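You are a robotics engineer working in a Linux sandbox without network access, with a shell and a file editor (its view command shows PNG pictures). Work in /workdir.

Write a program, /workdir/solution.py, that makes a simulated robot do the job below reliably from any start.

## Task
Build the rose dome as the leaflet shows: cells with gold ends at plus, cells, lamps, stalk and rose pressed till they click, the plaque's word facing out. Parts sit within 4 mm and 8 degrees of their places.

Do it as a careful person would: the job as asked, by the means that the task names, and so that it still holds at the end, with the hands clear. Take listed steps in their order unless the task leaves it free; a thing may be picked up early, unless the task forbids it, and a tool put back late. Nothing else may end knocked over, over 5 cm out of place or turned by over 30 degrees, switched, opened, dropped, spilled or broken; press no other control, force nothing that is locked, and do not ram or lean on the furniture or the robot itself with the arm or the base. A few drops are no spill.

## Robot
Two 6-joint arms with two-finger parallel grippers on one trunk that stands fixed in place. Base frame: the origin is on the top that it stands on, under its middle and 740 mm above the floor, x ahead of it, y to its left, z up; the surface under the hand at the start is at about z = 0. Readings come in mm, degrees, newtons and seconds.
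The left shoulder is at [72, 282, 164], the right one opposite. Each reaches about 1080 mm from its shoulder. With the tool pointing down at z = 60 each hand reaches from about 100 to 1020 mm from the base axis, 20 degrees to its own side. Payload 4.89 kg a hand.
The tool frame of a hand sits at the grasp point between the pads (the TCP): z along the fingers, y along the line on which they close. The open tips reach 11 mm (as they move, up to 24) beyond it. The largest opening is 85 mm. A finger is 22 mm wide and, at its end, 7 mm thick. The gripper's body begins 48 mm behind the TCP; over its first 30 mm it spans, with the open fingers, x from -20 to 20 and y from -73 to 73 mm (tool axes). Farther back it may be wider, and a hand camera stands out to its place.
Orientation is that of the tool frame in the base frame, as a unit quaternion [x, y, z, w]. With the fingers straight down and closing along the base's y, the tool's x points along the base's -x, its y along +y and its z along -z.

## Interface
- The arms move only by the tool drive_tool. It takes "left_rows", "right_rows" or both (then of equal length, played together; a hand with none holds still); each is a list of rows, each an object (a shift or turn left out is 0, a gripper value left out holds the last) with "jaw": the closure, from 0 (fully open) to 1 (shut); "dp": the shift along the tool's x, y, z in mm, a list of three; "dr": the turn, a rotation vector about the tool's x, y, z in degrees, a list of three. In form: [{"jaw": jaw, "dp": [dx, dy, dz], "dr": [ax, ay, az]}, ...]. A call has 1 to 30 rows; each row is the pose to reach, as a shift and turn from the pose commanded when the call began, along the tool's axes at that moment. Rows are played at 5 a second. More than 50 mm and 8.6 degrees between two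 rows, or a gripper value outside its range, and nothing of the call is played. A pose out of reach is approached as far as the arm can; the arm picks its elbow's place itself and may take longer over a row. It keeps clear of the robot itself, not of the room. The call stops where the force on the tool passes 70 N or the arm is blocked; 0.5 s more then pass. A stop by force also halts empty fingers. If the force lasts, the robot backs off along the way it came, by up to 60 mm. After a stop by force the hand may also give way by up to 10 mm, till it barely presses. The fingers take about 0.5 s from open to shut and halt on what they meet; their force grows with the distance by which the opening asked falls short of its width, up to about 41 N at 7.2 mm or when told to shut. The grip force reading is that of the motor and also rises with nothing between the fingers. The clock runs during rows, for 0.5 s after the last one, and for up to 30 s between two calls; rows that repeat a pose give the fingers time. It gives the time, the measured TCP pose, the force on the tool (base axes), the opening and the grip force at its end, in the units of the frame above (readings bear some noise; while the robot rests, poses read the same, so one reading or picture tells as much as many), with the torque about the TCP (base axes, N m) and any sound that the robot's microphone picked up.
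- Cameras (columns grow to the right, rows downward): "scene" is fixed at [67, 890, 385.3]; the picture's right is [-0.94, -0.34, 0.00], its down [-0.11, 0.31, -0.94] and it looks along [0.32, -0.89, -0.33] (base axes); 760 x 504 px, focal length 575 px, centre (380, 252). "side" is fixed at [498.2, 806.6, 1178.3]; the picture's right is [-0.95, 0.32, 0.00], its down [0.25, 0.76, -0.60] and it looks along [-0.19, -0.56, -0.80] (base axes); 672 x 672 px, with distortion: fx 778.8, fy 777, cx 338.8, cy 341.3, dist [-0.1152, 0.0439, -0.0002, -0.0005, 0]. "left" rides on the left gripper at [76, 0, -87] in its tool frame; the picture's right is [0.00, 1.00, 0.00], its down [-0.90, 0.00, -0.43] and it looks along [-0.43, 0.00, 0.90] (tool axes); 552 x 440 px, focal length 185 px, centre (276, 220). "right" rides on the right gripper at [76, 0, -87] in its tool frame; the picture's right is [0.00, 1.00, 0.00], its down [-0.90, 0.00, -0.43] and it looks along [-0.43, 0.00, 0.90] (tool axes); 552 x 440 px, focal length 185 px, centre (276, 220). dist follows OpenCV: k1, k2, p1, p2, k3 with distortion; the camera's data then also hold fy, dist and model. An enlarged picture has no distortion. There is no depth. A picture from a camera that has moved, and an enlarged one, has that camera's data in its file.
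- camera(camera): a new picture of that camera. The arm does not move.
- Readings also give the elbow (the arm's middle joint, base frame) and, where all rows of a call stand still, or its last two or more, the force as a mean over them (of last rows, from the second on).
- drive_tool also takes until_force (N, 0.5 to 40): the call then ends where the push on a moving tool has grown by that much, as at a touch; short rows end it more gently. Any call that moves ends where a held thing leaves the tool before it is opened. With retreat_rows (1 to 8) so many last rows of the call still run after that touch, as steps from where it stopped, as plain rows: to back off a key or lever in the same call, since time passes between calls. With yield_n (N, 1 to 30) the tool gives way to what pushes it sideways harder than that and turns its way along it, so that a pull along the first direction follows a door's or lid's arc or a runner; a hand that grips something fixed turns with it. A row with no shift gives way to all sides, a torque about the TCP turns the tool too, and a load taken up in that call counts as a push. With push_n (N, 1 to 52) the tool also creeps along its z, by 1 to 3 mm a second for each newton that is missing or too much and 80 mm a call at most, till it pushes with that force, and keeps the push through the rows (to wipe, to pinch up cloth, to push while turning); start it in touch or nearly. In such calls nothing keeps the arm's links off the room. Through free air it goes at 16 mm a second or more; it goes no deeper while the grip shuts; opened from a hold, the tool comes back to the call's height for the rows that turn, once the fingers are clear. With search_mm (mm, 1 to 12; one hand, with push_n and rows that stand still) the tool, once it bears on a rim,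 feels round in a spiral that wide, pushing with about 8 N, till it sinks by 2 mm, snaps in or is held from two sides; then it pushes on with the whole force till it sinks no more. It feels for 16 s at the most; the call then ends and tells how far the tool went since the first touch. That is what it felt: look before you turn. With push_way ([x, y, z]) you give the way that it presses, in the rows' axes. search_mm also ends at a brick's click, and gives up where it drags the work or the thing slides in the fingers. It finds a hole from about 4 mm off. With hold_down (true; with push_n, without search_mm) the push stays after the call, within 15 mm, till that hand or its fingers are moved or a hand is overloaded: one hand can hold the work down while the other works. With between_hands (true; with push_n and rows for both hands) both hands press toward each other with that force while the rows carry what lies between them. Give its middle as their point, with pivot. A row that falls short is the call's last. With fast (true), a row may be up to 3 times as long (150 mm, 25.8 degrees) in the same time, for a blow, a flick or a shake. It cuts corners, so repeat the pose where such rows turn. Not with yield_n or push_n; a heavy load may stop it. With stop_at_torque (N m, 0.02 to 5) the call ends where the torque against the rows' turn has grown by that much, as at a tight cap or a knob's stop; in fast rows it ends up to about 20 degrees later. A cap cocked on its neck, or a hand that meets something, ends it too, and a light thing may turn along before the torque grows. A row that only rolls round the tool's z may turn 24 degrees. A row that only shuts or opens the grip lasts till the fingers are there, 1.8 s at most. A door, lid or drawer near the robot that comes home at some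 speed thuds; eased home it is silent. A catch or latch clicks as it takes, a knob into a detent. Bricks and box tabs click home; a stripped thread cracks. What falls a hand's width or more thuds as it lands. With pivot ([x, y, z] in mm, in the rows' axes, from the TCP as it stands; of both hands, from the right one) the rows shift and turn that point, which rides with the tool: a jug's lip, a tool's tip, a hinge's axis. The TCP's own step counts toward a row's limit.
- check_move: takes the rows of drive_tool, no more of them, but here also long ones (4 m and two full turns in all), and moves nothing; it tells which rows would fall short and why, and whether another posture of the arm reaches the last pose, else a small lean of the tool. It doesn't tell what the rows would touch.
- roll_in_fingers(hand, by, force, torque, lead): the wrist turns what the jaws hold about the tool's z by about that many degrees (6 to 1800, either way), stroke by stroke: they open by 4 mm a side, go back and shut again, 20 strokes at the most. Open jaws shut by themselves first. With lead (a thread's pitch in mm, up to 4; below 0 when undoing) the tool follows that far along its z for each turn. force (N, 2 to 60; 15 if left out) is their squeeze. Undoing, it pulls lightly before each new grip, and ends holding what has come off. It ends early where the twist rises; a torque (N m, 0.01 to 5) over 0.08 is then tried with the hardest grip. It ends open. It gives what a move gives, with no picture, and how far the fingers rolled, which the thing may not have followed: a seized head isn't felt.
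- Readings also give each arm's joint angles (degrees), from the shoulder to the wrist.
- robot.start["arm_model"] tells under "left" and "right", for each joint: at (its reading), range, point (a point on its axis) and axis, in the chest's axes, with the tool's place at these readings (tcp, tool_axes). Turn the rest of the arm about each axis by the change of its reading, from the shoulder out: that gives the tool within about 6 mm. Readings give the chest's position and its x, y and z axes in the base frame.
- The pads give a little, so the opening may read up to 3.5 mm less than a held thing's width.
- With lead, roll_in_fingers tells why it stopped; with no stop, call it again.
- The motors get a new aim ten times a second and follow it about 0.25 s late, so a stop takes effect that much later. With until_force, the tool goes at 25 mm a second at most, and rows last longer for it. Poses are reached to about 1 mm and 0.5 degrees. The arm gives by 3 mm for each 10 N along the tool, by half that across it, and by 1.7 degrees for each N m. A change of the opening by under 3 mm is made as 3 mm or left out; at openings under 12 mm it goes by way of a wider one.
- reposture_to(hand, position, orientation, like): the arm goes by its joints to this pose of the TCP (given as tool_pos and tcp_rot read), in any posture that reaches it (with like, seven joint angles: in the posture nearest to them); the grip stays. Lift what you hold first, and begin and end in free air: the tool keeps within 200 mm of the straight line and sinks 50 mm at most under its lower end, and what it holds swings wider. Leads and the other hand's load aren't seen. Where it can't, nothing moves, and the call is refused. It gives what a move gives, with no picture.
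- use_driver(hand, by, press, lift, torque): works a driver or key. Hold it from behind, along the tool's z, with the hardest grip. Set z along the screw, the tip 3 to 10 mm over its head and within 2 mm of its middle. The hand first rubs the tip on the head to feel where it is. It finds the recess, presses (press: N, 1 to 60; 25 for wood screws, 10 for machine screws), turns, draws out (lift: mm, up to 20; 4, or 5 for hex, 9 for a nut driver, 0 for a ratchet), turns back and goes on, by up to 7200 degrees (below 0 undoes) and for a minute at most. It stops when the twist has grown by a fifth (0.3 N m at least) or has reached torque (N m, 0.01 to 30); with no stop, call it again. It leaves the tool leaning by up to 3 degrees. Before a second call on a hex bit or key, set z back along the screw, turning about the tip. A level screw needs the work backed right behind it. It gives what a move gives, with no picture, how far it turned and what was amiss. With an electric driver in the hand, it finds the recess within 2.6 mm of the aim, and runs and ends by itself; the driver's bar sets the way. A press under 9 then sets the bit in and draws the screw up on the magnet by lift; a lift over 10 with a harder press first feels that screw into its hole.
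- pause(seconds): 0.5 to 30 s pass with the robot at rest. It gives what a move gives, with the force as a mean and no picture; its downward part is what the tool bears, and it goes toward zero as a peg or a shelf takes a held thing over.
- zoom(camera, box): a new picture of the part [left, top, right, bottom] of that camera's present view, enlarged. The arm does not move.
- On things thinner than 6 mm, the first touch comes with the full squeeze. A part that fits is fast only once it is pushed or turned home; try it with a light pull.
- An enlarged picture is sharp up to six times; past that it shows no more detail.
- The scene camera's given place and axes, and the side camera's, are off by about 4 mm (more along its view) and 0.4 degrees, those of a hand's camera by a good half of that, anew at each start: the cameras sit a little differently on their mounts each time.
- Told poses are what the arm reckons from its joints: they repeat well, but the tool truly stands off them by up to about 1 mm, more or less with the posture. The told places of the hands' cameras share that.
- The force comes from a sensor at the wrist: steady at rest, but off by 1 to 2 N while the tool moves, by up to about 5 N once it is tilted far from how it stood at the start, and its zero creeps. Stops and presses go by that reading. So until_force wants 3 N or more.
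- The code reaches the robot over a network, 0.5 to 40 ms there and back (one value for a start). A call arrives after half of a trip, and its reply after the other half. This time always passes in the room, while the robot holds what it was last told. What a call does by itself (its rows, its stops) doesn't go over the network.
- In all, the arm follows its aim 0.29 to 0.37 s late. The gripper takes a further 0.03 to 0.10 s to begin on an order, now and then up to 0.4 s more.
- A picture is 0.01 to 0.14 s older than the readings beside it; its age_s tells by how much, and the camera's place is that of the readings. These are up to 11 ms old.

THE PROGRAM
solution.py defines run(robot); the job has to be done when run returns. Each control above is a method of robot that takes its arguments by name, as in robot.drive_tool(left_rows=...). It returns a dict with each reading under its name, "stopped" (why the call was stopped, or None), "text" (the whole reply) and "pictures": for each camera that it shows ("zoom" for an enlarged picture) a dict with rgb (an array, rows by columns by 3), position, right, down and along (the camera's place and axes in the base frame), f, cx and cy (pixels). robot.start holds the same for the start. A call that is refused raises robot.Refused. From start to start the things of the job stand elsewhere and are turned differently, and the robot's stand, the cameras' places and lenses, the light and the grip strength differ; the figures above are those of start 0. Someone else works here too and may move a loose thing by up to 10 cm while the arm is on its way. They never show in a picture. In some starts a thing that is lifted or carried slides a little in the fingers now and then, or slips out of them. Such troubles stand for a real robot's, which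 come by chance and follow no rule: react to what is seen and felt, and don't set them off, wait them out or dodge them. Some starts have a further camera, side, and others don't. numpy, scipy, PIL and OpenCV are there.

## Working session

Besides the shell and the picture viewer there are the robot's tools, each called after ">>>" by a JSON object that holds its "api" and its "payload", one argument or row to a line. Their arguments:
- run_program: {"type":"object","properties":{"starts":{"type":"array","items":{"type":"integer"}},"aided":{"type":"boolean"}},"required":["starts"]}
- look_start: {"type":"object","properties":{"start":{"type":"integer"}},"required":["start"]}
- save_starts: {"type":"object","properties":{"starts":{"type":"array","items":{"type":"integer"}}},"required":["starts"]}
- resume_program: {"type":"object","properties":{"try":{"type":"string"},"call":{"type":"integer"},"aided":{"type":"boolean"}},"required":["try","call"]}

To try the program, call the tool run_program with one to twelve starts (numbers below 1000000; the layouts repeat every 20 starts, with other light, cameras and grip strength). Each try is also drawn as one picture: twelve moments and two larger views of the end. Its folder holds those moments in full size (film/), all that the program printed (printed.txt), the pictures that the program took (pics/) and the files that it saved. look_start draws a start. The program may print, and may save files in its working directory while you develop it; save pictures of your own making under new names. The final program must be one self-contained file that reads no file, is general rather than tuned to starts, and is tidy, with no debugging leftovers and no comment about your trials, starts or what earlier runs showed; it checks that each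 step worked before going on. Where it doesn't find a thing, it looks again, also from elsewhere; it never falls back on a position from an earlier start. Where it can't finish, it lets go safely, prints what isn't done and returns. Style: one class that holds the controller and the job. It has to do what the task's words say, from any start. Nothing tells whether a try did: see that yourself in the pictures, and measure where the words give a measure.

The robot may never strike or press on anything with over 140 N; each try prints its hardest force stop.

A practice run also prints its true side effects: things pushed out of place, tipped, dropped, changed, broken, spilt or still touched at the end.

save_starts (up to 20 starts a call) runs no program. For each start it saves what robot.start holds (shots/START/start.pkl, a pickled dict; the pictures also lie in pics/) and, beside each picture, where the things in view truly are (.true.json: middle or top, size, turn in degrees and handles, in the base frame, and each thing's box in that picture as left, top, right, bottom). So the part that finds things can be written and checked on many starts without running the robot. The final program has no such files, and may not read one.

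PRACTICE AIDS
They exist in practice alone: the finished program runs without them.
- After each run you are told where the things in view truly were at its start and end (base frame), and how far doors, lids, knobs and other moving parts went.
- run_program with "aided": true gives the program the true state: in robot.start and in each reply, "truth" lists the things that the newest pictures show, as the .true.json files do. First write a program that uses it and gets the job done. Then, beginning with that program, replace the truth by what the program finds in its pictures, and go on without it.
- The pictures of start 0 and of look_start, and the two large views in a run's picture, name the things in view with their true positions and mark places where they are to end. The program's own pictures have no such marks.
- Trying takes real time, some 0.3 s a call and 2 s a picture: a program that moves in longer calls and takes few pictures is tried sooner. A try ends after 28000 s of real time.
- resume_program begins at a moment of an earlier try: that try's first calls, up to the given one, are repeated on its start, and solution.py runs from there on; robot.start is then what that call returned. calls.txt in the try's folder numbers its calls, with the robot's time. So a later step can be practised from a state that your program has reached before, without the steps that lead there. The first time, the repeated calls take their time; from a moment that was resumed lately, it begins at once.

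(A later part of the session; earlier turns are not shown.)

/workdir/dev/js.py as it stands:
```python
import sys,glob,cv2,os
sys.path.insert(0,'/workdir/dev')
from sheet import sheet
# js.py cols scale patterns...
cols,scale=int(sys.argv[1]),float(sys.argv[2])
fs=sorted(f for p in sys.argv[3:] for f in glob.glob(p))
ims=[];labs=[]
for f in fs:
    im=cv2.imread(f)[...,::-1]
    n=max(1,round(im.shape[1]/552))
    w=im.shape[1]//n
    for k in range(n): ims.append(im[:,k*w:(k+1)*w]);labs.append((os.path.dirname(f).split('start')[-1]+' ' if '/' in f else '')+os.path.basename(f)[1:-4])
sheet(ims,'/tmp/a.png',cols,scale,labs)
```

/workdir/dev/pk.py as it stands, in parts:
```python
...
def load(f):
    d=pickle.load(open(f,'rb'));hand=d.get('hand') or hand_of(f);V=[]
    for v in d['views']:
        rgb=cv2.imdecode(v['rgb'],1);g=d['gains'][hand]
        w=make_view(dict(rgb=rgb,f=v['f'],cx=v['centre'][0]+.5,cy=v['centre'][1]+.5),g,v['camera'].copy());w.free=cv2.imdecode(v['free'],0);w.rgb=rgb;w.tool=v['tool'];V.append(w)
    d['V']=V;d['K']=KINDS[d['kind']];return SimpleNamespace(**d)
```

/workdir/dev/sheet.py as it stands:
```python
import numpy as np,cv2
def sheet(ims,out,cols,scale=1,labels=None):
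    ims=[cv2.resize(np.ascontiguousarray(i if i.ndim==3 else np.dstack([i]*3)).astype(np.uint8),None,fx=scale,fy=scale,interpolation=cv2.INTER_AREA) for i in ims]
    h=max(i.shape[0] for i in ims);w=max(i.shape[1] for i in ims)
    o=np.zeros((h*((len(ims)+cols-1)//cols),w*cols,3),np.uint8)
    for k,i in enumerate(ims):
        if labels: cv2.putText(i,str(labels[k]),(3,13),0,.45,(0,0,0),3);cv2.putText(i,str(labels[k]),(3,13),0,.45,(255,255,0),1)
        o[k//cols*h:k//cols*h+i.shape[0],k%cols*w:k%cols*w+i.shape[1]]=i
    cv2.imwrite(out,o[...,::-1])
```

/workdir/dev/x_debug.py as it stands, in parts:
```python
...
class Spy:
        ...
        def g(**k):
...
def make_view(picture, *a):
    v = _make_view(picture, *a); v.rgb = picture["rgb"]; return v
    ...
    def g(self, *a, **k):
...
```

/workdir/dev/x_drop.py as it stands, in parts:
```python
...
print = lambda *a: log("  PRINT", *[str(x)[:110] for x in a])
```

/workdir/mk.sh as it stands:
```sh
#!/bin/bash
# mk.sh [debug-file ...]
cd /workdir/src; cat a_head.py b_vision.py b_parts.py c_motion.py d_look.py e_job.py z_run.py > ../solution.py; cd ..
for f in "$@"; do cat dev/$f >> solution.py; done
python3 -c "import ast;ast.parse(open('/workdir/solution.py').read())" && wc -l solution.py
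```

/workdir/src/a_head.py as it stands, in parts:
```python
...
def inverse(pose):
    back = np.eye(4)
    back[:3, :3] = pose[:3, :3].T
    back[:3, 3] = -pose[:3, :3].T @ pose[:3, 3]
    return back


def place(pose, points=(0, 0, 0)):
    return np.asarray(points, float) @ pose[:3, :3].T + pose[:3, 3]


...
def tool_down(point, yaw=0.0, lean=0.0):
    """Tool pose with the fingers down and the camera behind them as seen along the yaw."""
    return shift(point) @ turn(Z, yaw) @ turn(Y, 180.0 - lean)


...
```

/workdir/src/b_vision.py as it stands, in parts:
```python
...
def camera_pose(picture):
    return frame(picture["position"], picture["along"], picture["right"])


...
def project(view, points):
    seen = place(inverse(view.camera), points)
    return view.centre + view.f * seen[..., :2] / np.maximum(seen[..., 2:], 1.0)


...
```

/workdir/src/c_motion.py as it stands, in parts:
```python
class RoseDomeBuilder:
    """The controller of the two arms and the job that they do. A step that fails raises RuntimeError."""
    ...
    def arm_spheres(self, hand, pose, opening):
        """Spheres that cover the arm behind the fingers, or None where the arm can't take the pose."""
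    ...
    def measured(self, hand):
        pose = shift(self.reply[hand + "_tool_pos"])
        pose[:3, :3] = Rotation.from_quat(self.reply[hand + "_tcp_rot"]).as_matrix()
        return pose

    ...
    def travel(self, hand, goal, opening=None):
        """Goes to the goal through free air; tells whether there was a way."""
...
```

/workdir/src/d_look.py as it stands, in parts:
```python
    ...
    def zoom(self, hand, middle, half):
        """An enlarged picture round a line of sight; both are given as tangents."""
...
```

```bash
cd /workdir; for r in runs/045*; do echo == $r; grep -E "@@|PRINT" $r/log.txt | grep -v -E "on purpose" | cut -c1-150 | sed 's/PRINT Trying again: //' | uniq -c | cut -c5-; done
```

```text
== runs/045_start81
  1   @@ DROP overhead cell ['[-0.1 28.  18. ] r28 tilt 20', '[368.1 -69.2  15. ] r375 tilt 11']
  1   @@ ok cell
  1   @@ DROP lift cell ['[369.2 -67.2  15.1] r375 tilt 33', '[ 0.3 28.3 13.1] r28 tilt 15']
  1   @@ ok cell
  1   @@ DROP carry deck ['[  91.6 -179.9   14.8] r202 tilt 6']
  1   @@ ok deck
  1   @@ DROP rim lamp ['[ 331.5 -160.8   15.2] r368 tilt 90', '[-17.6  16.6  35.2] r24 tilt 90']
  1   @@ ok lamp
  1   @@ DROP hover lamp ['[-37.6  -0.5  35. ] r38 tilt 2', '[37.4 -3.1 45. ] r38 tilt 0']
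  1   @@ ok lamp
  1   the right hand was stopped: stopped in row 4 (right hand): the held thing left the tool; the commanded pose is
  1   @@ DROP overhead stalk ['[ 0.3 -0.7 66.8] r1 tilt 2']
  1   @@ ok stalk
  1   @@ DROP lift collar ['[-282.2  122.9   16.8] r308 tilt 0']
  1   @@ ok collar
  1   @@ DROP carry rose ['[-60.9 173.9  26.8] r184 tilt 0']
  1   @@ look back collar
  1   @@ ok rose
  1   the right hand was stopped: stopped in row 8 (right hand): the held thing left the tool; the commanded pose is
  1   the plaque is not where it seemed to be
  1   @@ DROP rim plaque ['[  3.4 -85.7  30. ] r86 tilt 16']
  4   the fingers met something on their way to the plaque
  1   @@ FAILED the plaque could not be fitted
  1   @@ left plaque ['[  2.8 -82.1  24. ] r82 tilt 57']
  1   @@ DROP hover dome ['[  2.5   3.5 105.6] r4 tilt 2']
  1   @@ ok dome
  1   PRINT Not fitted: plaque
== runs/045_start88
  1   @@ DROP carry cell ['[ -77.4 -400.8   15. ] r408 tilt 11', '[ -50.3 -121.2    7. ] r131 tilt 123']
  1   @@ ok cell
  1   @@ DROP rim cell ['[-0.8 28.6 14. ] r29 tilt 16', '[ -4.6 -28.6  20. ] r29 tilt 122']
  1   @@ ok cell
  1   @@ DROP hover deck ['[-4.3 -1.3 39. ] r4 tilt 0']
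  1   @@ ok deck
  1   @@ DROP overhead lamp ['[ -80.6 -220.5   14.9] r235 tilt 90', '[-55.   10.8  34.9] r56 tilt 93']
  1   @@ look back deck
  1   @@ ok lamp
  1   @@ DROP lift lamp ['[-162.1 -162.5   15.1] r230 tilt 90', '[-36.3  -0.   36. ] r36 tilt 1']
  1   @@ ok lamp
  1   @@ DROP carry stalk ['[95.2 47.5  7. ] r106 tilt 90']
  1   the right hand was stopped: stopped in row 21 (left hand): the force on the tool passed its limit at 75 N (the
  1   the right hand was stopped: out of reach
  1   the right hand was stopped: stopped in row 4 (left hand): the force on the tool passed its limit at 86 N (the 
  1   @@ ok stalk
  1   @@ DROP rim collar ['[  4.9 -40.7  36.7] r41 tilt 180']
  1   the collar is not where it seemed to be
  1   no collar is to be seen
  1   the collar is not where it seemed to be
  3   no collar is to be seen
  1   @@ FAILED the collar could not be fitted
  1   @@ left collar ['[  4.9 -40.7  36.7] r41 tilt 180']
  1   @@ DROP hover rose ['[-25.2 -23.7  52.8] r35 tilt 85']
  1   the fingers met something on their way to the rose
  1   @@ ok rose
  1   @@ DROP overhead plaque ['[ -0.1 -77.4  23.8] r77 tilt 46']
  2   the fingers met something on their way to the plaque
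  2   the plaque is not where it seemed to be
  1   the right hand was stopped: stopped in row 19 (right hand): the force on the tool passed its limit at 70 N (th
  1   @@ FAILED the plaque could not be fitted
  1   @@ left plaque ['[-141.2 -250.9    8.8] r288 tilt 90']
  1   @@ DROP lift dome ['[ 58.  206.8  87.8] r215 tilt 0']
  2   the dome does not go into its place
  1   the base is not to be seen
  1   @@ FAILED the dome could not be fitted
  1   @@ left dome ['[-201.4 -320.1   87.8] r378 tilt 0']
  1   PRINT Not fitted: collar, plaque, dome
== runs/045_start89
  1   @@ DROP rim cell ['[ 0.  27.6 20.3] r28 tilt 16', '[ 118.2 -322.9   15.3] r344 tilt 11']
  1   the fingers met something on their way to the cell
  1   @@ ok cell
  1   @@ DROP hover cell ['[  0.5 -27.6  19.9] r28 tilt 18', '[ 0.5 28.4 13.9] r28 tilt 11']
  1   @@ ok cell
  1   @@ DROP overhead deck ['[-0.1  0.6 32.9] r1 tilt 0']
  1   @@ ok deck
  1   @@ DROP lift lamp ['[ -48.5 -172.4    7. ] r179 tilt 90', '[-153.3 -264.2   15. ] r305 tilt 90']
  1   @@ look back deck
  1   @@ ok lamp
  1   @@ DROP carry lamp ['[-36.2  -0.7  34.9] r36 tilt 2', '[-60.4 -88.9   6.9] r107 tilt 90']
  1   @@ ok lamp
  1   @@ DROP rim stalk ['[27.5 19.5 43.1] r34 tilt 107']
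  1   the stalk is not where it seemed to be
  1   no stalk is to be seen
  2   the stalk is not where it seemed to be
  1   no stalk is to be seen
  1   the stalk is not where it seemed to be
  1   @@ FAILED the stalk could not be fitted
  1   @@ left stalk ['[27.5 19.5 43.1] r34 tilt 107']
  1   PRINT Giving up: the stalk could not be fitted
  1   PRINT Not fitted: stalk, collar, rose, plaque, dome
== runs/045_start90
  1   @@ DROP hover cell ['[ 0.5 28.2 20. ] r28 tilt 33', '[-333.2  -13.    15. ] r333 tilt 11']
  1   @@ ok cell
  1   @@ DROP overhead cell ['[ 0.1 27.4 12.8] r27 tilt 19', '[ -0.3 -28.3  17.8] r28 tilt 51']
  1   @@ ok cell
  1   @@ DROP lift deck ['[-305.2  163.    17.1] r346 tilt 0']
  1   @@ ok deck
  1   @@ DROP carry lamp ['[-195.3   62.2   15. ] r205 tilt 90', '[-221.3  152.9   15. ] r269 tilt 90']
  1   @@ look back deck
  1   @@ ok lamp
  1   @@ DROP rim lamp ['[33.9  3.5 45.1] r34 tilt 0', '[-35.8  -0.7  35.1] r36 tilt 2']
  1   the right hand was stopped: stopped in row 8 (left hand): the force on the tool passed its limit at 81 N (the 
  1   the right hand was stopped: stopped in row 8 (left hand): the force on the tool passed its limit at 78 N (the 
  1   the right hand was stopped: stopped in row 8 (left hand): the force on the tool passed its limit at 80 N (the 
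  1   the right hand was stopped: stopped in row 8 (left hand): the force on the tool passed its limit at 76 N (the 
  2   the right hand was stopped: stopped in row 8 (left hand): the force on the tool passed its limit at 81 N (the 
  1   @@ FAILED the lamp could not be fitted
  1   @@ left lamp ['[33.9  3.5 45.1] r34 tilt 0', '[-35.8  -0.7  35.1] r36 tilt 2']
  1   @@ DROP hover stalk ['[ 11.5 -11.   61. ] r16 tilt 39']
  1   no stalk is to be seen
  1   the stalk is not where it seemed to be
  4   no stalk is to be seen
  1   @@ FAILED the stalk could not be fitted
  1   @@ left stalk ['[ 11.5 -11.   61. ] r16 tilt 39']
  1   PRINT Giving up: the stalk could not be fitted
  1   PRINT Not fitted: lamp, stalk, collar, rose, plaque, dome
== runs/045_start96
  1   @@ DROP overhead cell ['[275.6 223.9  15. ] r355 tilt 11', '[-0.2 27.  17. ] r27 tilt 14']
  1   @@ ok cell
  1   @@ DROP lift cell ['[275.4 224.5  14.7] r355 tilt 12', '[-0.2 27.3 13.7] r27 tilt 13']
  1   @@ ok cell
  1   @@ DROP carry deck ['[188.5  -9.9  17.2] r189 tilt 0']
  1   @@ ok deck
  1   @@ DROP rim lamp ['[342.1 198.5  14.9] r396 tilt 90', '[-38.5   1.   43. ] r39 tilt 30']
  1   @@ ok lamp
  1   the lamp is no longer where it was
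  1   @@ DROP hover lamp ['[-36.   -1.7  36.1] r36 tilt 1', '[21.9  8.6 35.1] r24 tilt 90']
  1   @@ ok lamp
  1   @@ DROP overhead stalk ['[ 0.9  0.2 67.4] r1 tilt 0']
  1   @@ ok stalk
  1   @@ DROP lift collar ['[-150.4 -117.4   17. ] r191 tilt 0']
  1   @@ ok collar
  1   @@ DROP carry rose ['[-106.9   -0.6   20.1] r107 tilt 73']
  1   @@ look back collar
  1   @@ ok rose
  1   @@ DROP rim plaque ['[  1.9 -83.   29.2] r83 tilt 16', '[  1.9 -83.   29.2] r83 tilt 17']
  2   the plaque is not where it seemed to be
  1   @@ FAILED the plaque could not be fitted
  1   @@ left plaque ['[-119.7   78.8    1.2] r143 tilt 90']
  1   @@ DROP hover dome ['[  1.2   0.1 103.6] r1 tilt 0']
  1   @@ ok dome
  1   PRINT Not fitted: plaque
== runs/045_start97
  1   @@ DROP lift cell ['[159.2 311.1  15. ] r349 tilt 11', '[ 94.6 248.5  15. ] r266 tilt 22']
  1   @@ ok cell
  1   @@ DROP carry cell ['[109.  145.4  15.5] r182 tilt 56', '[-0.5 27.7 13.5] r28 tilt 20']
  1   @@ ok cell
  1   @@ DROP rim deck ['[ 3.3  0.9 39.1] r3 tilt 0']
  1   @@ ok deck
  1   @@ DROP hover lamp ['[-32.7   1.1  45.1] r33 tilt 0', '[183.  284.4  15.1] r338 tilt 90']
  1   @@ ok lamp
  1   @@ DROP overhead lamp ['[36.1 -0.1 44.1] r36 tilt 3', '[-35.3   0.9  35.1] r35 tilt 0']
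  1   @@ ok lamp
  1   @@ DROP lift stalk ['[-115.4 -191.7   48.2] r224 tilt 0']
  1   @@ ok stalk
  1   @@ DROP carry collar ['[-165.7 -305.1   17.9] r347 tilt 59']
  5   the collar can't be taken as it lies
  1   @@ FAILED the collar could not be fitted
  1   @@ left collar ['[-165.7 -305.1   17.9] r347 tilt 59']
  1   @@ DROP rim rose ['[168.3  -1.9  18.9] r168 tilt 63']
  1   @@ ok rose
  1   @@ DROP hover plaque ['[  3.9 -84.4  25. ] r84 tilt 15']
  1   @@ ok plaque
  1   @@ DROP overhead dome ['[  0.6   0.3 104.5] r1 tilt 0']
  1   @@ ok dome
  1   PRINT Not fitted: collar
```

```bash
cd /workdir && grep -n -B22 -m1 "passed its limit" runs/045_start90/log.txt | cut -c1-260; echo; grep -n -B16 -m1 "passed its limit" runs/045_start88/log.txt | cut -c1-260
```

```text
332-#545 t727 r712 fetch lamp
333-#551 t732 r717 update_things left 
334-  -> dome[ 429 -292  160]0.58 rose[ 121 -190   36]0.82 collar[ 285 -398   15]0.91 stalk[ 333 -208   44]0.82 lamp[291 -38  11]0.45 plaque[ 230 -305   27]0.91
335-#559 t739 r723 update_things right 
336-  -> dome[ 429 -292  160]0.61 rose[ 119 -195   36]0.82 collar[ 285 -398   14]0.91 stalk[ 333 -209   44]0.81 lamp[ 493 -295   11]0.58 plaque[ 229 -305   27]0.89
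337-#559 t739 r724 search_base lamp
338-  #570 search_base lamp sup 0.83 moved [-2.9  3.   6.4] [ 0.4  2.9 -0.2] [287.5 -20.   43.7] err [-0.5  0.  -1.3] tilt 2.9/0
339-    check: right row 11: the arm would meet the other arm; short by 52.0 mm and 5.0 degrees;
340-    check: right row 9: the arm would meet the other arm; short by 9.0 mm and 1.0 degrees; n
341-    check: right row 9: the arm would meet the other arm; short by 24.0 mm and 3.0 degrees; 
342-    check: right row 10: the arm would meet the other arm; short by 17.0 mm and 1.0 degrees;
343-    check: right row 9: the arm would meet the other arm; short by 10.0 mm and 1.0 degrees; 
344-    check: right row 8: the arm would meet the other arm; short by 17.0 mm and 1.0 degrees; 
345-    check: right row 11: the arm would meet the other arm; short by 46.0 mm and 7.0 degrees;
346-    check: right row 10: the arm would meet the other arm; short by 31.0 mm and 5.0 degrees;
347-    check: right row 10: the arm would meet the other arm; short by 24.0 mm and 5.0 degrees;
348-    check: right row 12: the arm would meet the other arm; short by 29.0 mm and 0.0 degrees;
349-    check: right row 10: the arm would meet the other arm; short by 11.0 mm and 0.0 degrees;
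350-    check: right row 8: the arm would meet the other arm; short by 11.0 mm and 0.0 degrees; 
351-    check: right row 14: the arm would meet the other arm; short by 34.0 mm and 7.0 degrees;
352-    check: right row 11: the arm would meet the other arm; short by 10.0 mm and 2.0 degrees;
353-    check: right row 10: the arm would meet the other arm; short by 22.0 mm and 6.0 degrees;
354:    #590 r [341.4 -48.9 134.8] F [-0.1  1.3  0.5] w 85.1 0.1  stopped in row 8 (left hand): the force on the tool passed its limit at 81 N (the readings are from after the stop) (hand on the other arm); the comma

442-    #682 r [ 317.6 -164.1  111. ] F [ 0.3  0.5 -1.3] w 4.8 28.7  
443-#682 t893 r847 insert right 
444-    #685 r [ 327.5 -141.7  120.2] F [-0.4  0.  -1.3] w 4.8 28.5  
445-    #686 r [371.4  -1.3 176.1] F [-0.8  0.3 -0.7] w 18.9 0.0  
446-  @@ DROP carry stalk ['[95.2 47.5  7. ] r106 tilt 90']
447-  !! insert let fall on purpose: stalk
448-  !! fetch let fall on purpose: stalk
449-  PRINT Trying again: let fall on purpose: stalk
450-#690 t896 r853 recover stalk
451-#692 t904 r855 fetch stalk
452-#700 t911 r860 update_things left 
453-  -> dome[ 426 -186  161]0.71 rose[ 200 -200   36]0.88 collar[ 286 -358   14]0.94 stalk[420  33  44]0.27 plaque[ 250 -287   27]0.93
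454-#708 t918 r866 update_things right 
455-  -> dome[ 426 -185  161]0.72 rose[ 199 -199   37]0.83 collar[ 286 -357   14]0.94 stalk[316 -67  10]0.79 plaque[ 250 -287   27]0.91
456-#708 t918 r866 search_base stalk
457-  #719 search_base stalk sup 0.3 moved [ 3.6 -2.7  2.6] [ -3.9 -10.1   0.4] [379.4  24.2  63. ] err [64.4 88.2 56. ] tilt 10.8/90
458:    #721 r [351.   -4.6 146.8] F [-0.6  0.3 -0.2] w 84.9 0.5  stopped in row 21 (left hand): the force on the tool passed its limit at 75 N (the readings are from after the stop) (hand on the other arm); the comm
```

```bash
cd /workdir && awk '/DROP overhead plaque/{p=1} p' runs/045_start88/log.txt | grep -v -E "check:|update_things|^  -> [a-z]+\[" | cut -c1-175 | sed -n 1,125p
```

```text
  @@ DROP overhead plaque ['[ -0.1 -77.4  23.8] r77 tilt 46']
  !! insert let fall on purpose: plaque
  !! fetch let fall on purpose: plaque
  PRINT Trying again: let fall on purpose: plaque
#1722 t2131 r1796 recover plaque
#1724 t2138 r1798 fetch plaque
#1740 t2153 r1810 search_base plaque
  #1751 search_base plaque sup 0.33 moved [-0.4  0.3 -2.1] [-6.7  1.6 -0.3] [336.9  95.4  20.8] err [-3.1  5.4 -3.2] tilt 9.3/46 dyaw -0.6
  #1762 examine plaque sup 0.75 moved [ 0.1 -0.7 -0. ] [-1.3 -0.8  0.9] [339.6  89.4  24.3] err [-0.4 -0.6  0.3] tilt 46.6/46 dyaw 179.8
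  #1762 examine plaque sup 0.76 moved [ 0.  0. -0.] [-0.  0.  0.] [339.6  89.4  24.3] err [-0.4 -0.6  0.3] tilt 46.6/46 dyaw 179.8
  #1765 read_word plaque sup 0.93 moved [-0.1 -0.2  0.4] [ 0.3 -0.1 -0.1] [339.7  89.4  24.8] err [-0.3 -0.6  0.8] tilt 46.3/46 dyaw -0.2
#1765 t2191 r1834 direct_grasp left plaque  
#1765 t2191 r1834 direct_grasp right plaque  
  -> price 3.8 open 62 tilt 2 az -61
#1771 t2198 r1838 pick right plaque plaque
    #1773 r [340.6  86.8  93.2] F [-1.3  0.6 -0.7] w 62.1 0.1  
  #1774 pick plaque sup 0.88 moved [-1.  -1.  -0.8] [-0.  -0.2  0.2] [339.9  91.   24.5] err [-0.1  1.   0.5] tilt 46.6/46 dyaw 0.1
    #1775 r [340.   89.7  67. ] F [-1.6  0.7 -1. ] w 62.1 0.1  
    #1776 r [340.5  90.1  55.6] F [-0.6  1.5 -0.7] w 62.1 0.1  TOUCH
  !! pick the fingers met something on their way to the plaque
  !! fetch the fingers met something on their way to the plaque
  PRINT Trying again: the fingers met something on their way to the plaque
#1776 t2208 r1845 recover plaque
#1778 t2212 r1850 fetch plaque
#1794 t2227 r1861 search_base plaque
  #1805 search_base plaque sup 0.34 moved [-0.2  0.3 -2.1] [-7.1  2.2 -0.4] [336.7  95.2  20.8] err [-3.3  5.2 -3.2] tilt 9.8/46 dyaw -0.8
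  #1816 examine plaque sup 0.75 moved [0.2 0.1 0.1] [ 1.7 -0.5 -0.5] [339.6  89.3  24. ] err [-0.4 -0.7  0. ] tilt 133.9/46 dyaw -0.1
  #1816 examine plaque sup 0.75 moved [-0.1 -0.  -0. ] [-0.   0.1 -0.1] [339.5  89.5  24.2] err [-0.5 -0.5  0.2] tilt 46.7/46 dyaw 179.8
  #1819 read_word plaque sup 0.93 moved [-0.3 -0.4  0.2] [ 0.3 -0.1 -0. ] [339.7  89.7  24.7] err [-0.3 -0.3  0.7] tilt 46.4/46 dyaw -0.2
#1819 t2264 r1885 direct_grasp left plaque  
#1819 t2264 r1885 direct_grasp right plaque  
#1819 t2264 r1885 direct_grasp left plaque  6
#1819 t2264 r1885 direct_grasp right plaque  6
  -> price 6.8 open 62 tilt 2 az -61
#1825 t2271 r1889 pick right plaque plaque
    #1827 r [340.   86.3  93.2] F [-0.9  1.1 -1.1] w 62.1 0.1  
  #1828 pick plaque sup 0.9 moved [-1.1 -1.  -0.5] [-0.  -0.1  0.1] [340.   90.9  24.6] err [-0.   0.9  0.6] tilt 46.7/46 dyaw -0.1
    #1829 r [340.8  89.8  66.6] F [-1.2  1.2 -0.9] w 62.1 0.1  
    #1830 r [340.9  90.1  55.2] F [-1.9  1.5 -0.1] w 62.1 0.2  TOUCH
  !! pick the fingers met something on their way to the plaque
  !! fetch the fingers met something on their way to the plaque
  PRINT Trying again: the fingers met something on their way to the plaque
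#1830 t2281 r1896 recover plaque
#1832 t2285 r1901 fetch plaque
#1848 t2300 r1914 search_base plaque
  #1859 search_base plaque sup 0.33 moved [-0.4  0.  -2.3] [-7.2  1.9 -0.3] [336.8  95.5  20.7] err [-3.2  5.5 -3.3] tilt 9.8/46 dyaw -0.7
  #1870 examine plaque sup 0.79 moved [ 0.2 -0.2  0.1] [ 1.4 -0.4 -0.8] [339.7  89.4  24.1] err [-0.3 -0.6  0.1] tilt 133.4/46 dyaw -0.1
  #1870 examine plaque sup 0.75 moved [-0.  0.  0.] [0.1 0.2 0.1] [339.5  89.5  24.5] err [-0.5 -0.5  0.5] tilt 46.9/46 dyaw 0.1
  #1873 read_word plaque sup 0.96 moved [ 0.  -0.6 -0.4] [-0.5  0.   0.1] [339.7  89.5  24.7] err [-0.3 -0.5  0.7] tilt 133.9/46 dyaw 179.9
#1873 t2338 r1941 direct_grasp left plaque  
#1873 t2338 r1941 direct_grasp right plaque  
#1873 t2338 r1941 direct_grasp left plaque  6
#1873 t2338 r1941 direct_grasp right plaque  6
#1874 t2338 r1941 pick left plaque plaque
    #1876 l [335.   96.6  90.4] F [-0.5  2.1  0.1] w 62.4 0.0  
  #1877 pick plaque sup 0.89 moved [-0.2 -1.  -0. ] [-0.  -0.1  0.1] [339.5  90.2  24.8] err [-0.5  0.2  0.8] tilt 46.6/46 dyaw 0.1
    #1878 l [336.8  94.7  64.3] F [-0.3  2.1  0.4] w 62.4 0.0  
    #1879 l [338.8  91.6  46.4] F [-0.4  2.   0.3] w 62.4 0.2  
    #1880 l [338.5  91.6  47. ] F [-0.7  2.1  0.1] w 50.1 31.5  
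    #1881 l [338.4  91.6  87. ] F [-0.4  2.  -0.3] w 50.1 31.7  
#1881 t2351 r1953 set_down left 
  -> price 3.2 open 14 tilt 28 az -7
    #1889 l [379.4 287.2  40.9] F [-0.8  2.2  1.9] w 50.1 32.0  TOUCH
#1889 t2362 r1967 let_go left 
    #1890 l [379.4 287.2  40.9] F [-0.7  1.7  1.3] w 50.1 31.5  
    #1891 l [379.4 287.2  40.8] F [-0.7  1.9  1.2] w 60.0 0.1  
    #1892 l [379.8 261.5  78.2] F [-0.9  1.9  0.7] w 60.0 0.0  
#1892 t2368 r1971 fetch plaque
#1906 t2378 r1981 search_base plaque
  #1917 search_base plaque sup 0.0 moved [ 0.  0. -0.] [ 0. -0.  0.] [336.   97.   23.1] err [ -44.  -213.    14.1] tilt 2.5/90 dyaw -150.2
  #1924 examine plaque sup 0.18 moved [ 0.1 -0.2 -2. ] [ -8.3 -10.1   3.4] [ 496.8 -149.2    5.1] err [ 116.8 -459.2   -3.9] tilt 86.8/90 dyaw -149.9
  #1924 examine plaque sup 0.3 moved [-1.9 -0.3  0.1] [-0.7 -0.9  1.5] [ 472.1 -155.9    4. ] err [  92.1 -465.9   -5. ] tilt 16.9/90 dyaw -56.9
  !! fetch the plaque is not where it seemed to be
  PRINT Trying again: the plaque is not where it seemed to be
#1924 t2407 r2001 recover plaque
#1928 t2414 r2005 fetch plaque
#1945 t2433 r2018 search_base plaque
  #1954 search_base plaque sup 0.0 moved [0. 0. 0.] [ 0. -0.  0.] [336.   96.9  23.1] err [ -44.  -213.1   14.1] tilt 2.5/90 dyaw -150.2
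  #1961 examine plaque sup 0.2 moved [ 2.   0.8 -6. ] [ -3.8 -10.9   3.7] [ 499.1 -153.7    5.7] err [ 119.1 -463.7   -3.3] tilt 90.8/90 dyaw -153.3
  #1961 examine plaque sup 0.29 moved [-1.7 -0.1  0.2] [-0.4 -2.7  2.4] [ 470.3 -153.5    4.1] err [  90.3 -463.5   -4.9] tilt 17.6/90 dyaw -51.9
  !! fetch the plaque is not where it seemed to be
  PRINT Trying again: the plaque is not where it seemed to be
#1961 t2458 r2036 recover plaque
#1965 t2465 r2040 fetch plaque
#1981 t2482 r2054 search_base plaque
  #1992 search_base plaque sup 0.0 moved [0. 0. 0.] [ 0. -0.  0.] [336.   97.   23.1] err [ -44.  -213.    14.1] tilt 2.5/90 dyaw -150.2
    #1994 r [440.  -37.3 235. ] F [-0.7  0.7 -1.5] w 85.2 0.1  stopped in row 19 (right hand): the force on the tool passed its limit at 70 N (the readings are from after the 
  !! fetch the right hand was stopped: stopped in row 19 (right hand): the force on the tool passed its limit at 70 N (the readings are from after the stop); the commanded pos
  PRINT Trying again: the right hand was stopped: stopped in row 19 (right hand): the force on the tool passed its limit at 70 N (th
#1994 t2502 r2067 recover plaque
  @@ FAILED the plaque could not be fitted
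  @@ left plaque ['[-141.2 -250.9    8.8] r288 tilt 90']
#1999 t2505 r2071 fetch dome
  #2017 examine dome sup 0.7 moved [-0.1  0.  -1. ] [ 0.1 -0.1 -3. ] [ 426.7 -185.4   88.6] err [-0.3  1.6  0.6] tilt 0.1/0
  #2017 examine dome sup 0.7 moved [ 0. -0. -0.] [-0.  0. -0.] [ 426.7 -185.4   88.6] err [-0.3  1.6  0.6] tilt 0.1/0
#2017 t2526 r2086 direct_grasp right dome  
  -> price 0.0 open 33.5 tilt 0 az 15
#2019 t2526 r2087 pick right dome dome
    #2021 r [ 426.3 -186.   220.7] F [-0.4  0.7 -0.9] w 33.9 0.0  
  #2022 pick dome sup 0.64 moved [-0.9 -0.7  0. ] [-0.1  0.2  0. ] [ 426.1 -186.    88.6] err [-0.9  1.   0.6] tilt 0.1/0
    #2023 r [ 426.5 -185.7  193.9] F [-0.9  1.2 -0.8] w 33.9 0.1  
    #2024 r [ 426.3 -185.7  175. ] F [-0.8  0.7 -0.6] w 33.9 0.0  
    #2025 r [ 426.3 -185.8  175.3] F [-1.   0.7 -0.5] w 21.9 32.4  
    #2026 r [ 425.9 -186.1  215.5] F [-0.7  1.1 -3.6] w 21.9 31.8  
#2026 t2539 r2095 insert right 
    #2027 r [ 425.9 -186.1  215.4] F [-1.   1.1 -1.8] w 36.0 0.0  
  @@ DROP lift dome ['[ 58.  206.8  87.8] r215 tilt 0']
  !! insert let fall on purpose: dome
  !! fetch let fall on purpose: dome
  PRINT Trying again: let fall on purpose: dome
#2031 t2540 r2100 recover dome
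#2031 t2540 r2100 fetch dome
#2047 t2558 r2110 search_base dome
  #2058 search_base dome sup 0.24 moved [ 0.2  0.1 -0.6] [-0.  -0.2 -1.2] [377.3  22.  106.5] err [-48.7 209.   18.5] tilt 0.2/0
  #2067 examine dome sup 0.69 moved [-0.5  0.4 -1.7] [ 0.  -0.1 -0.4] [ 426.1 -185.7   87.8] err [ 0.1  1.3 -0.2] tilt 0.0/0
  #2067 examine dome sup 0.69 moved [-0.  0. -0.] [ 0.   0.  -0.1] [ 426.1 -185.7   87.8] err [ 0.1  1.3 -0.2] tilt 0.0/0
#2067 t2583 r2127 fetch dome
  #2084 examine dome sup 0.69 moved [-0.4 -0.6 -1.7] [-0.  -0.1 -1.6] [ 425.9 -185.6   88. ] err [-0.1  1.4  0. ] tilt 0.1/0
  #2084 examine dome sup 0.7 moved [0. 0. 0.] [-0.   0.   0.2] [ 425.9 -185.6   88. ] err [-0.1  1.4  0. ] tilt 0.1/0
#2084 t2602 r2142 direct_grasp right dome  
  -> price 0.0 open 33.5 tilt 0 az 15
#2088 t2604 r2143 pick right dome dome
    #2090 r [ 425.7 -185.8  220.3] F [-0.3  0.4 -2.3] w 33.3 0.0  
  #2091 pick dome sup 0.63 moved [-0.9  0.   0.2] [ 0.   0.3 -0. ] [ 425.3 -185.6   88.2] err [-0.7  1.4  0.2] tilt 0.2/0
    #2092 r [ 426.  -185.7  193.2] F [-0.7  0.3 -1. ] w 33.3 0.0  
```

```bash
cd /workdir && awk '/DROP rim plaque/{p=1} p' runs/045_start81/log.txt | grep -v -E "check:|update_things|^  -> [a-z]+\[|direct_grasp" | cut -c1-175 | sed -n 1,50p; ls runs/045_start88/s19[0-2]* runs/045_start88/s18[9]*; ls runs/045_start96/s1[0-9][0-9][0-9]* | tail -30
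```

```text
  @@ DROP rim plaque ['[  3.4 -85.7  30. ] r86 tilt 16']
  !! insert let fall on purpose: plaque
  !! fetch let fall on purpose: plaque
  PRINT Trying again: let fall on purpose: plaque
#1163 t1442 r1315 recover plaque
#1165 t1449 r1317 fetch plaque
#1173 t1458 r1324 search_base plaque
  #1184 search_base plaque sup 0.3 moved [ 2.  -1.  -0.4] [-0.2  0.5  2.1] [419.1  82.1  22.7] err [ 4.1  1.1 -1.3] tilt 2.7/57 dyaw 0.1
  #1193 examine plaque sup 0.6 moved [-0.4  0.3  0.9] [1.7 0.2 0.4] [415.1  81.   24.2] err [0.1 0.  0.2] tilt 121.5/57 dyaw 0.1
  #1193 examine plaque sup 0.62 moved [ 0. -0. -0.] [-0. -0. -0.] [414.9  81.5  25.6] err [-0.1  0.5  1.6] tilt 57.9/57 dyaw -179.8
  #1196 read_word plaque sup 0.92 moved [-0.3  0.   0.4] [ 0.1 -0.1 -0.1] [414.8  81.2  25.8] err [-0.2  0.2  1.8] tilt 57.8/57 dyaw 0.2
#1197 t1487 r1344 pick left plaque plaque
    #1199 l [410.6  80.4  92.2] F [-1.1 -0.6  0.4] w 61.9 0.0  
  #1200 pick plaque sup 0.94 moved [-1. -1.  0.] [-0.  -0.2  0.1] [415.8  80.9  26.5] err [ 0.8 -0.1  2.5] tilt 57.9/57 dyaw 0.4
    #1201 l [412.3  80.3  66.6] F [-1.1 -0.2 -0.3] w 61.9 0.2  
    #1202 l [414.   80.6  56.6] F [-0.1 -0.5  1.4] w 61.9 0.1  TOUCH
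  !! pick the fingers met something on their way to the plaque
  !! fetch the fingers met something on their way to the plaque
  PRINT Trying again: the fingers met something on their way to the plaque
#1202 t1497 r1351 recover plaque
#1204 t1501 r1356 fetch plaque
#1211 t1507 r1361 search_base plaque
  #1220 search_base plaque sup 0.3 moved [ 1.2 -0.9  0. ] [0.3 1.5 1.5] [419.3  81.6  23.1] err [ 4.3  0.6 -0.9] tilt 2.7/57 dyaw -0.4
  #1229 examine plaque sup 0.59 moved [-0.   1.5  0.1] [2.1 0.5 0.6] [414.9  81.4  25.2] err [-0.1  0.4  1.2] tilt 121.7/57 dyaw 0.1
  #1229 examine plaque sup 0.63 moved [ 0.  0. -0.] [ 0. -0. -0.] [414.9  81.6  25.5] err [-0.1  0.6  1.5] tilt 58.3/57 dyaw 0.2
  #1232 read_word plaque sup 0.94 moved [-0.1 -0.4 -0. ] [ 0.1  0.1 -0.1] [415.2  81.6  25.9] err [0.2 0.6 1.9] tilt 58.1/57 dyaw 0.0
#1233 t1536 r1382 pick left plaque plaque
    #1235 l [410.1  80.1  91.6] F [-0.5  0.1  0.1] w 61.9 0.0  
  #1236 pick plaque sup 0.91 moved [-0.9 -0.9  0.3] [-0.  -0.2  0.1] [415.6  80.8  26.5] err [ 0.6 -0.2  2.5] tilt 58.3/57 dyaw 0.5
    #1237 l [412.1  80.1  66.6] F [-1.6 -0.2  0.4] w 61.9 0.1  
    #1238 l [413.3  79.9  58.1] F [-0.7 -0.3  1.4] w 61.9 0.1  TOUCH
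  !! pick the fingers met something on their way to the plaque
  !! fetch the fingers met something on their way to the plaque
  PRINT Trying again: the fingers met something on their way to the plaque
#1238 t1545 r1388 recover plaque
#1240 t1549 r1393 fetch plaque
#1247 t1555 r1398 search_base plaque
  #1256 search_base plaque sup 0.43 moved [ 0.7 -1.6 -4.6] [0.6 3.1 1.3] [420.2  81.9  18.5] err [ 5.2  0.9 -5.5] tilt 3.6/57 dyaw -0.7
  #1265 examine plaque sup 0.6 moved [-0.1  0.1 -0.4] [-0.9  0.8 -1.9] [415.   81.1  24.7] err [-0.   0.1  0.7] tilt 58.6/57 dyaw -179.8
  #1265 examine plaque sup 0.59 moved [-0.  0. -0.] [-0.  0. -0.] [415.   81.1  24.7] err [0.  0.1 0.7] tilt 58.6/57 dyaw -179.8
  #1268 read_word plaque sup 0.92 moved [ 0.2 -0.6 -0.1] [ 0.2  0.  -0.1] [415.2  81.5  25.2] err [0.2 0.5 1.2] tilt 58.5/57 dyaw 0.2
#1269 t1584 r1419 pick left plaque plaque
    #1271 l [409.8  79.7  91. ] F [-1.4 -0.4  0.1] w 61.9 0.0  
  #1272 pick plaque sup 0.89 moved [-0.5 -0.8  0.7] [-0.  -0.3  0.2] [415.1  80.5  25.8] err [ 0.1 -0.5  1.8] tilt 58.7/57 dyaw 0.6
    #1273 l [411.6  80.   65.6] F [-0.9 -0.8  0.4] w 61.9 0.1  
    #1274 l [412.   80.   58.2] F [-0.3  0.2  1.1] w 61.9 0.2  TOUCH
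  !! pick the fingers met something on their way to the plaque
  !! fetch the fingers met something on their way to the plaque
  PRINT Trying again: the fingers met something on their way to the plaque
#1274 t1593 r1425 recover plaque
runs/045_start88/s1898_left.jpg
runs/045_start88/s1906_right.jpg
runs/045_start96/s1002_right.jpg
runs/045_start96/s1047_right.jpg
runs/045_start96/s1098_left.jpg
runs/045_start96/s1106_right.jpg
runs/045_start96/s1151_right.jpg
runs/045_start96/s1174_right.jpg
runs/045_start96/s1182_left.jpg
runs/045_start96/s1210_left.jpg
runs/045_start96/s1218_right.jpg
runs/045_start96/s1237_left.jpg
runs/045_start96/s1245_right.jpg
runs/045_start96/s1269_right.jpg
runs/045_start96/s1277_left.jpg
runs/045_start96/s1296_left.jpg
runs/045_start96/s1304_right.jpg
runs/045_start96/s1338_right.jpg
runs/045_start96/s1346_left.jpg
runs/045_start96/s1365_left.jpg
runs/045_start96/s1373_right.jpg
runs/045_start96/s1410_right.jpg
runs/045_start96/s1449_left.jpg
runs/045_start96/s1457_right.jpg
```

```bash
cd /workdir && ls runs/045_start81/film | head -20; ls runs/045_start81/pics | grep -c . ; ls runs/045_start81/pics | grep -E "scene|side" | tail; sed -n 1200,1204p runs/045_start81/calls.txt | cut -c1-200; python3 dev/js.py 3 0.9 'runs/045_start81/v1200*' 'runs/045_start88/v1774*' 'runs/045_start88/v1877*'
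```

```text
00_0s.png
01_55s.png
02_139s.png
03_220s.png
04_403s.png
05_569s.png
06_750s.png
07_929s.png
08_1185s.png
09_1426s.png
10_1690s.png
11_1784s.png
868
356_scene.json
356_scene.png
466_scene.json
466_scene.png
636_scene.json
636_scene.png
801_scene.json
801_scene.png
905_scene.json
905_scene.png
1200 1492.6 s zoom
1201 1494.7 s drive_tool
1202 1496.8 s drive_tool
1203 1498.5 s drive_tool
1204 1500.6 s drive_tool
```

View /tmp/a.png

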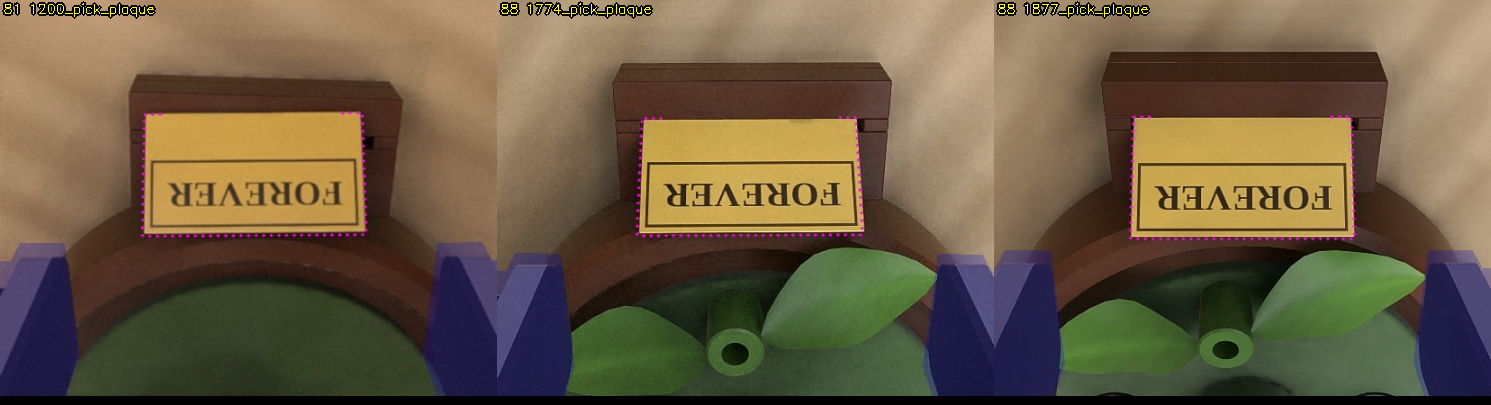

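View /workdir/runs/045_start88/s1898_left.jpg

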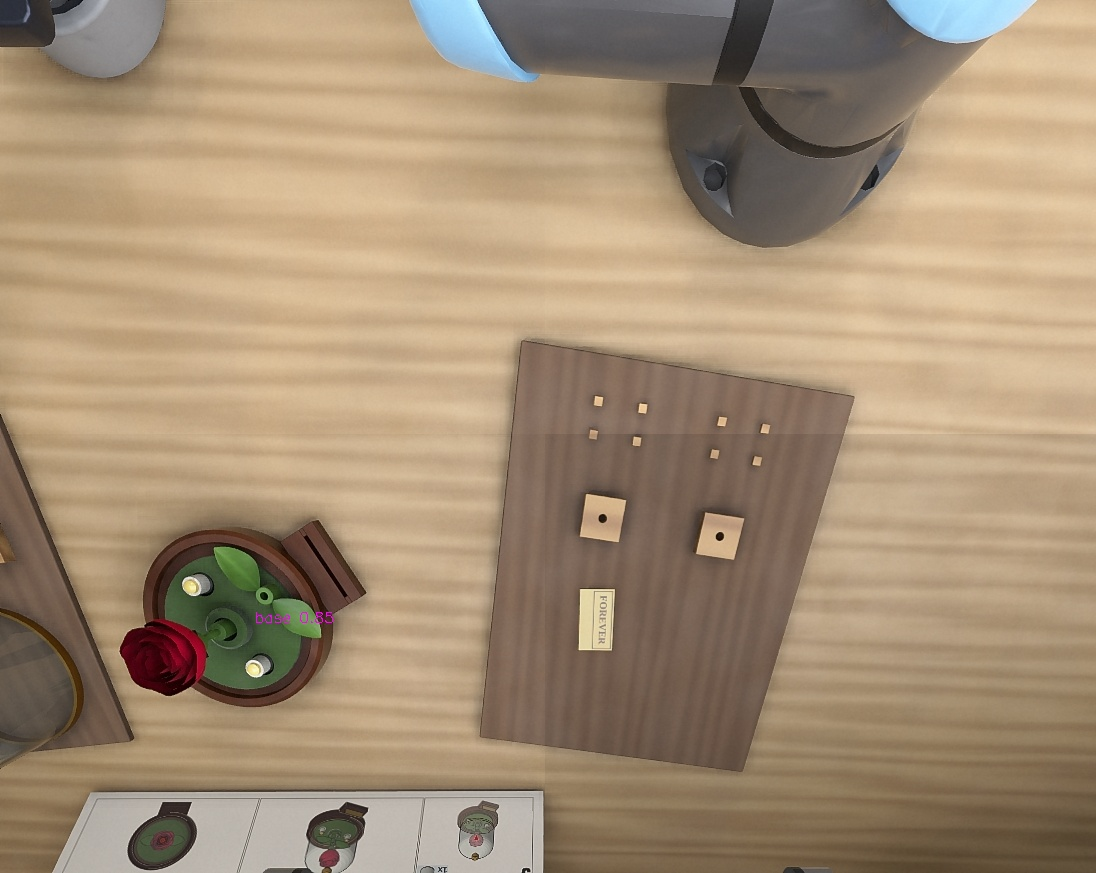

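```bash
cd /workdir && cat > /tmp/g.py <<'E'
import json
exec(open('/tmp/t3.py').read().split("if __name__")[0])
ims=[]
for n in (0,):
  st=pickle.load(open(sorted(glob.glob('/workdir/shots/*/start.pkl'))[n],'rb'))
  b=RoseDomeBuilder(SimpleNamespace(start=st,Refused=Exception))
  for cam in ('scene',):
    p=st['pictures'][cam];v=make_view(p,(1,1,1),camera_pose(p))
    tool=b.measured('left');s=b.arm_spheres('left',tool,85)
    c=project(v,place(tool,(0,0,-90)));K=5
    x0,y0=(c-(70,80)).astype(int);im=cv2.resize(p['rgb'][max(0,y0):y0+160,max(0,x0):x0+140],None,fx=K,fy=K,interpolation=cv2.INTER_CUBIC);ims.append(im.copy())
    for q in s:
        px=(project(v,q[:3])-(max(0,x0),max(0,y0))+.5)*K;r=q[3]*v.f/place(inverse(v.camera),q[:3])[2]*K
        cv2.circle(im,tuple(px.astype(int).tolist()),int(r),(255,0,255),1)
    ims.append(im);print(place(tool),tool[:3,0],v.f/place(inverse(v.camera),place(tool))[2]*K)
cv2.imwrite('/tmp/a.png',np.hstack(ims)[...,::-1])
E
python3 /tmp/g.py
```

```text
[665.2 336.6 283.5] [-1.  0.  0.] 4.016475777919521
```

View /tmp/a.png

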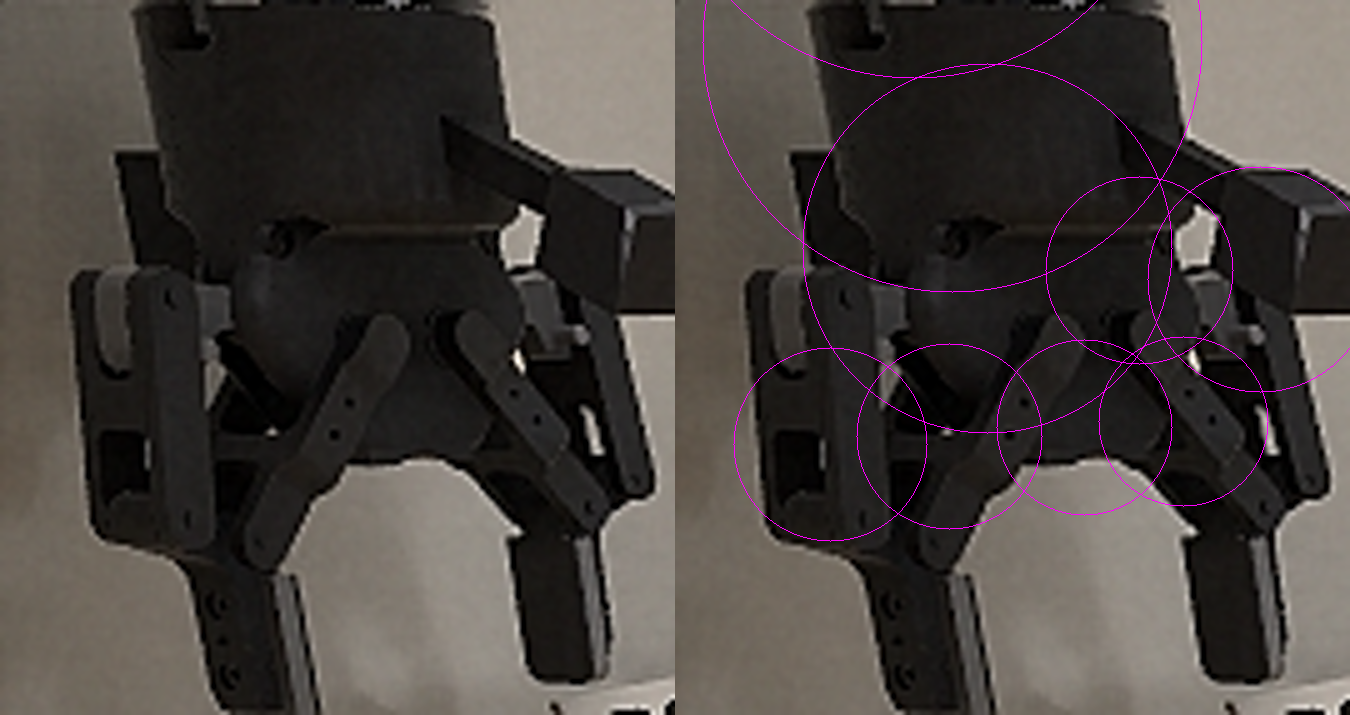

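```bash
cd /workdir && cat > dev/x_gripper.py <<'E'

def run(robot):
    import pickle
    b = RoseDomeBuilder(robot); out = []
    for yaw, opening in ((-20, 85), (-20, 14), (70, 85), (70, 14), (25, 50)):
        b.travel("left", tool_down((300, 330, 230), yaw), opening)
        p = robot.camera(camera="scene")["pictures"]["scene"]
        c = project(make_view(p, (1, 1, 1), camera_pose(p)), place(b.measured("left"), (0, 0, -90)))
        z = robot.zoom(camera="scene", box=[int(c[0] - 150), int(max(0, c[1] - 140)), int(c[0] + 150), int(c[1] + 140)])["pictures"]["zoom"]
        out.append((z, b.measured("left"), opening))
    pickle.dump(out, open("g.pkl", "wb"))
E
./mk.sh x_gripper.py
```

```text
1501 solution.py
```

>>> {"api": "run_program", "payload": {
  "starts": [0],
  "aided": true
}}

```text
start 0: the program ran to its end; ended at 15 s after 20 calls; force stops 0; side effects: none; picture: runs/046_start0/film.png
truly, at the start (base frame, mm): dome base middle [279.0, 19.0, 15.0], turned -63.0 degrees; moss deck middle [434.0, 261.0, 16.0], turned -2.0 degrees; rose leaf collar middle [355.0, -336.0, 17.0], turned -135.0 degrees; brass plaque middle [255.0, -270.0, 22.0], turned -90.0 degrees; clear dome middle [494.0, -249.0, 88.0], turned -31.0 degrees; battery cell middle [212.0, 399.0, 15.0], turned -81.0 degrees; battery cell middle [226.0, 310.0, 15.0], turned -81.0 degrees; lamp plug middle [342.0, 391.0, 15.0], turned 46.0 degrees; lamp plug middle [354.0, 335.0, 15.0], turned 91.0 degrees; rose stalk middle [335.0, -155.0, 48.0], turned -90.0 degrees; velvet rose head middle [224.0, -167.0, 35.0], turned 142.0 degrees; rose dome trimmings board middle [360.0, -230.0, 11.0], turned -90.0 degrees; rose dome leaflet middle [629.0, 70.0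, 133.0], turned -90.0 degrees; rose dome parts board middle [327.0, 371.0, 10.0], turned -81.0 degrees
truly, at the end (base frame, mm): dome base middle [279.0, 19.0, 15.0], turned -63.0 degrees; moss deck middle [434.0, 261.0, 16.0], turned -2.0 degrees; rose leaf collar middle [355.0, -336.0, 17.0], turned -135.0 degrees; brass plaque middle [255.0, -270.0, 22.0], turned -90.0 degrees; clear dome middle [494.0, -249.0, 88.0], turned -31.0 degrees; battery cell middle [212.0, 399.0, 15.0], turned -81.0 degrees; battery cell middle [226.0, 310.0, 15.0], turned -81.0 degrees; lamp plug middle [342.0, 391.0, 15.0], turned 46.0 degrees; lamp plug middle [354.0, 335.0, 15.0], turned 91.0 degrees; rose stalk middle [335.0, -155.0, 48.0], turned -90.0 degrees; velvet rose head middle [224.0, -167.0, 35.0], turned 142.0 degrees; rose dome parts board middle [327.0, 371.0, 10.0], turned -81.0 degrees; rose dome trimmings board middle [360.0, -230.0, 11.0], turned -90.0 degrees; rose dome leaflet middle [629.0, 70.0, 133.0], turned -90.0 degrees
```

```bash
cd /workdir && cat > /tmp/g.py <<'E'
exec(open('/tmp/t3.py').read().split("if __name__")[0])
b=RoseDomeBuilder(SimpleNamespace(start=st,Refused=Exception))
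ims=[]
for p,tool,op in pickle.load(open(sorted(glob.glob('/workdir/runs/*/g.pkl'))[-1],'rb'))[:4]:
    v=make_view(p,(1,1,1),camera_pose(p));im=np.clip((p['rgb']/255.)**.6*255,0,255).astype(np.uint8)
    for q in b.arm_spheres('left',tool,op):
        px=project(v,q[:3]);r=q[3]*v.f/place(inverse(v.camera),q[:3])[2]
        cv2.circle(im,tuple(px.astype(int).tolist()),int(r),(255,0,255),1)
    for x in range(-80,101,20):
        for z in range(-160,21,20):
            for P in ((x,0,z),) if abs(tool[:3,0]@v.camera[:3,2])<.5 else ((0,x,z),):
                cv2.circle(im,tuple(project(v,place(tool,P)).astype(int).tolist()),2,(0,255,0) if x and z else (255,255,0),-1)
    ims.append(im)
cv2.imwrite('/tmp/a.png',np.vstack([np.hstack(ims[:2]),np.hstack(ims[2:])])[...,::-1])
E
python3 /tmp/g.py
```

```text
(no output)
```

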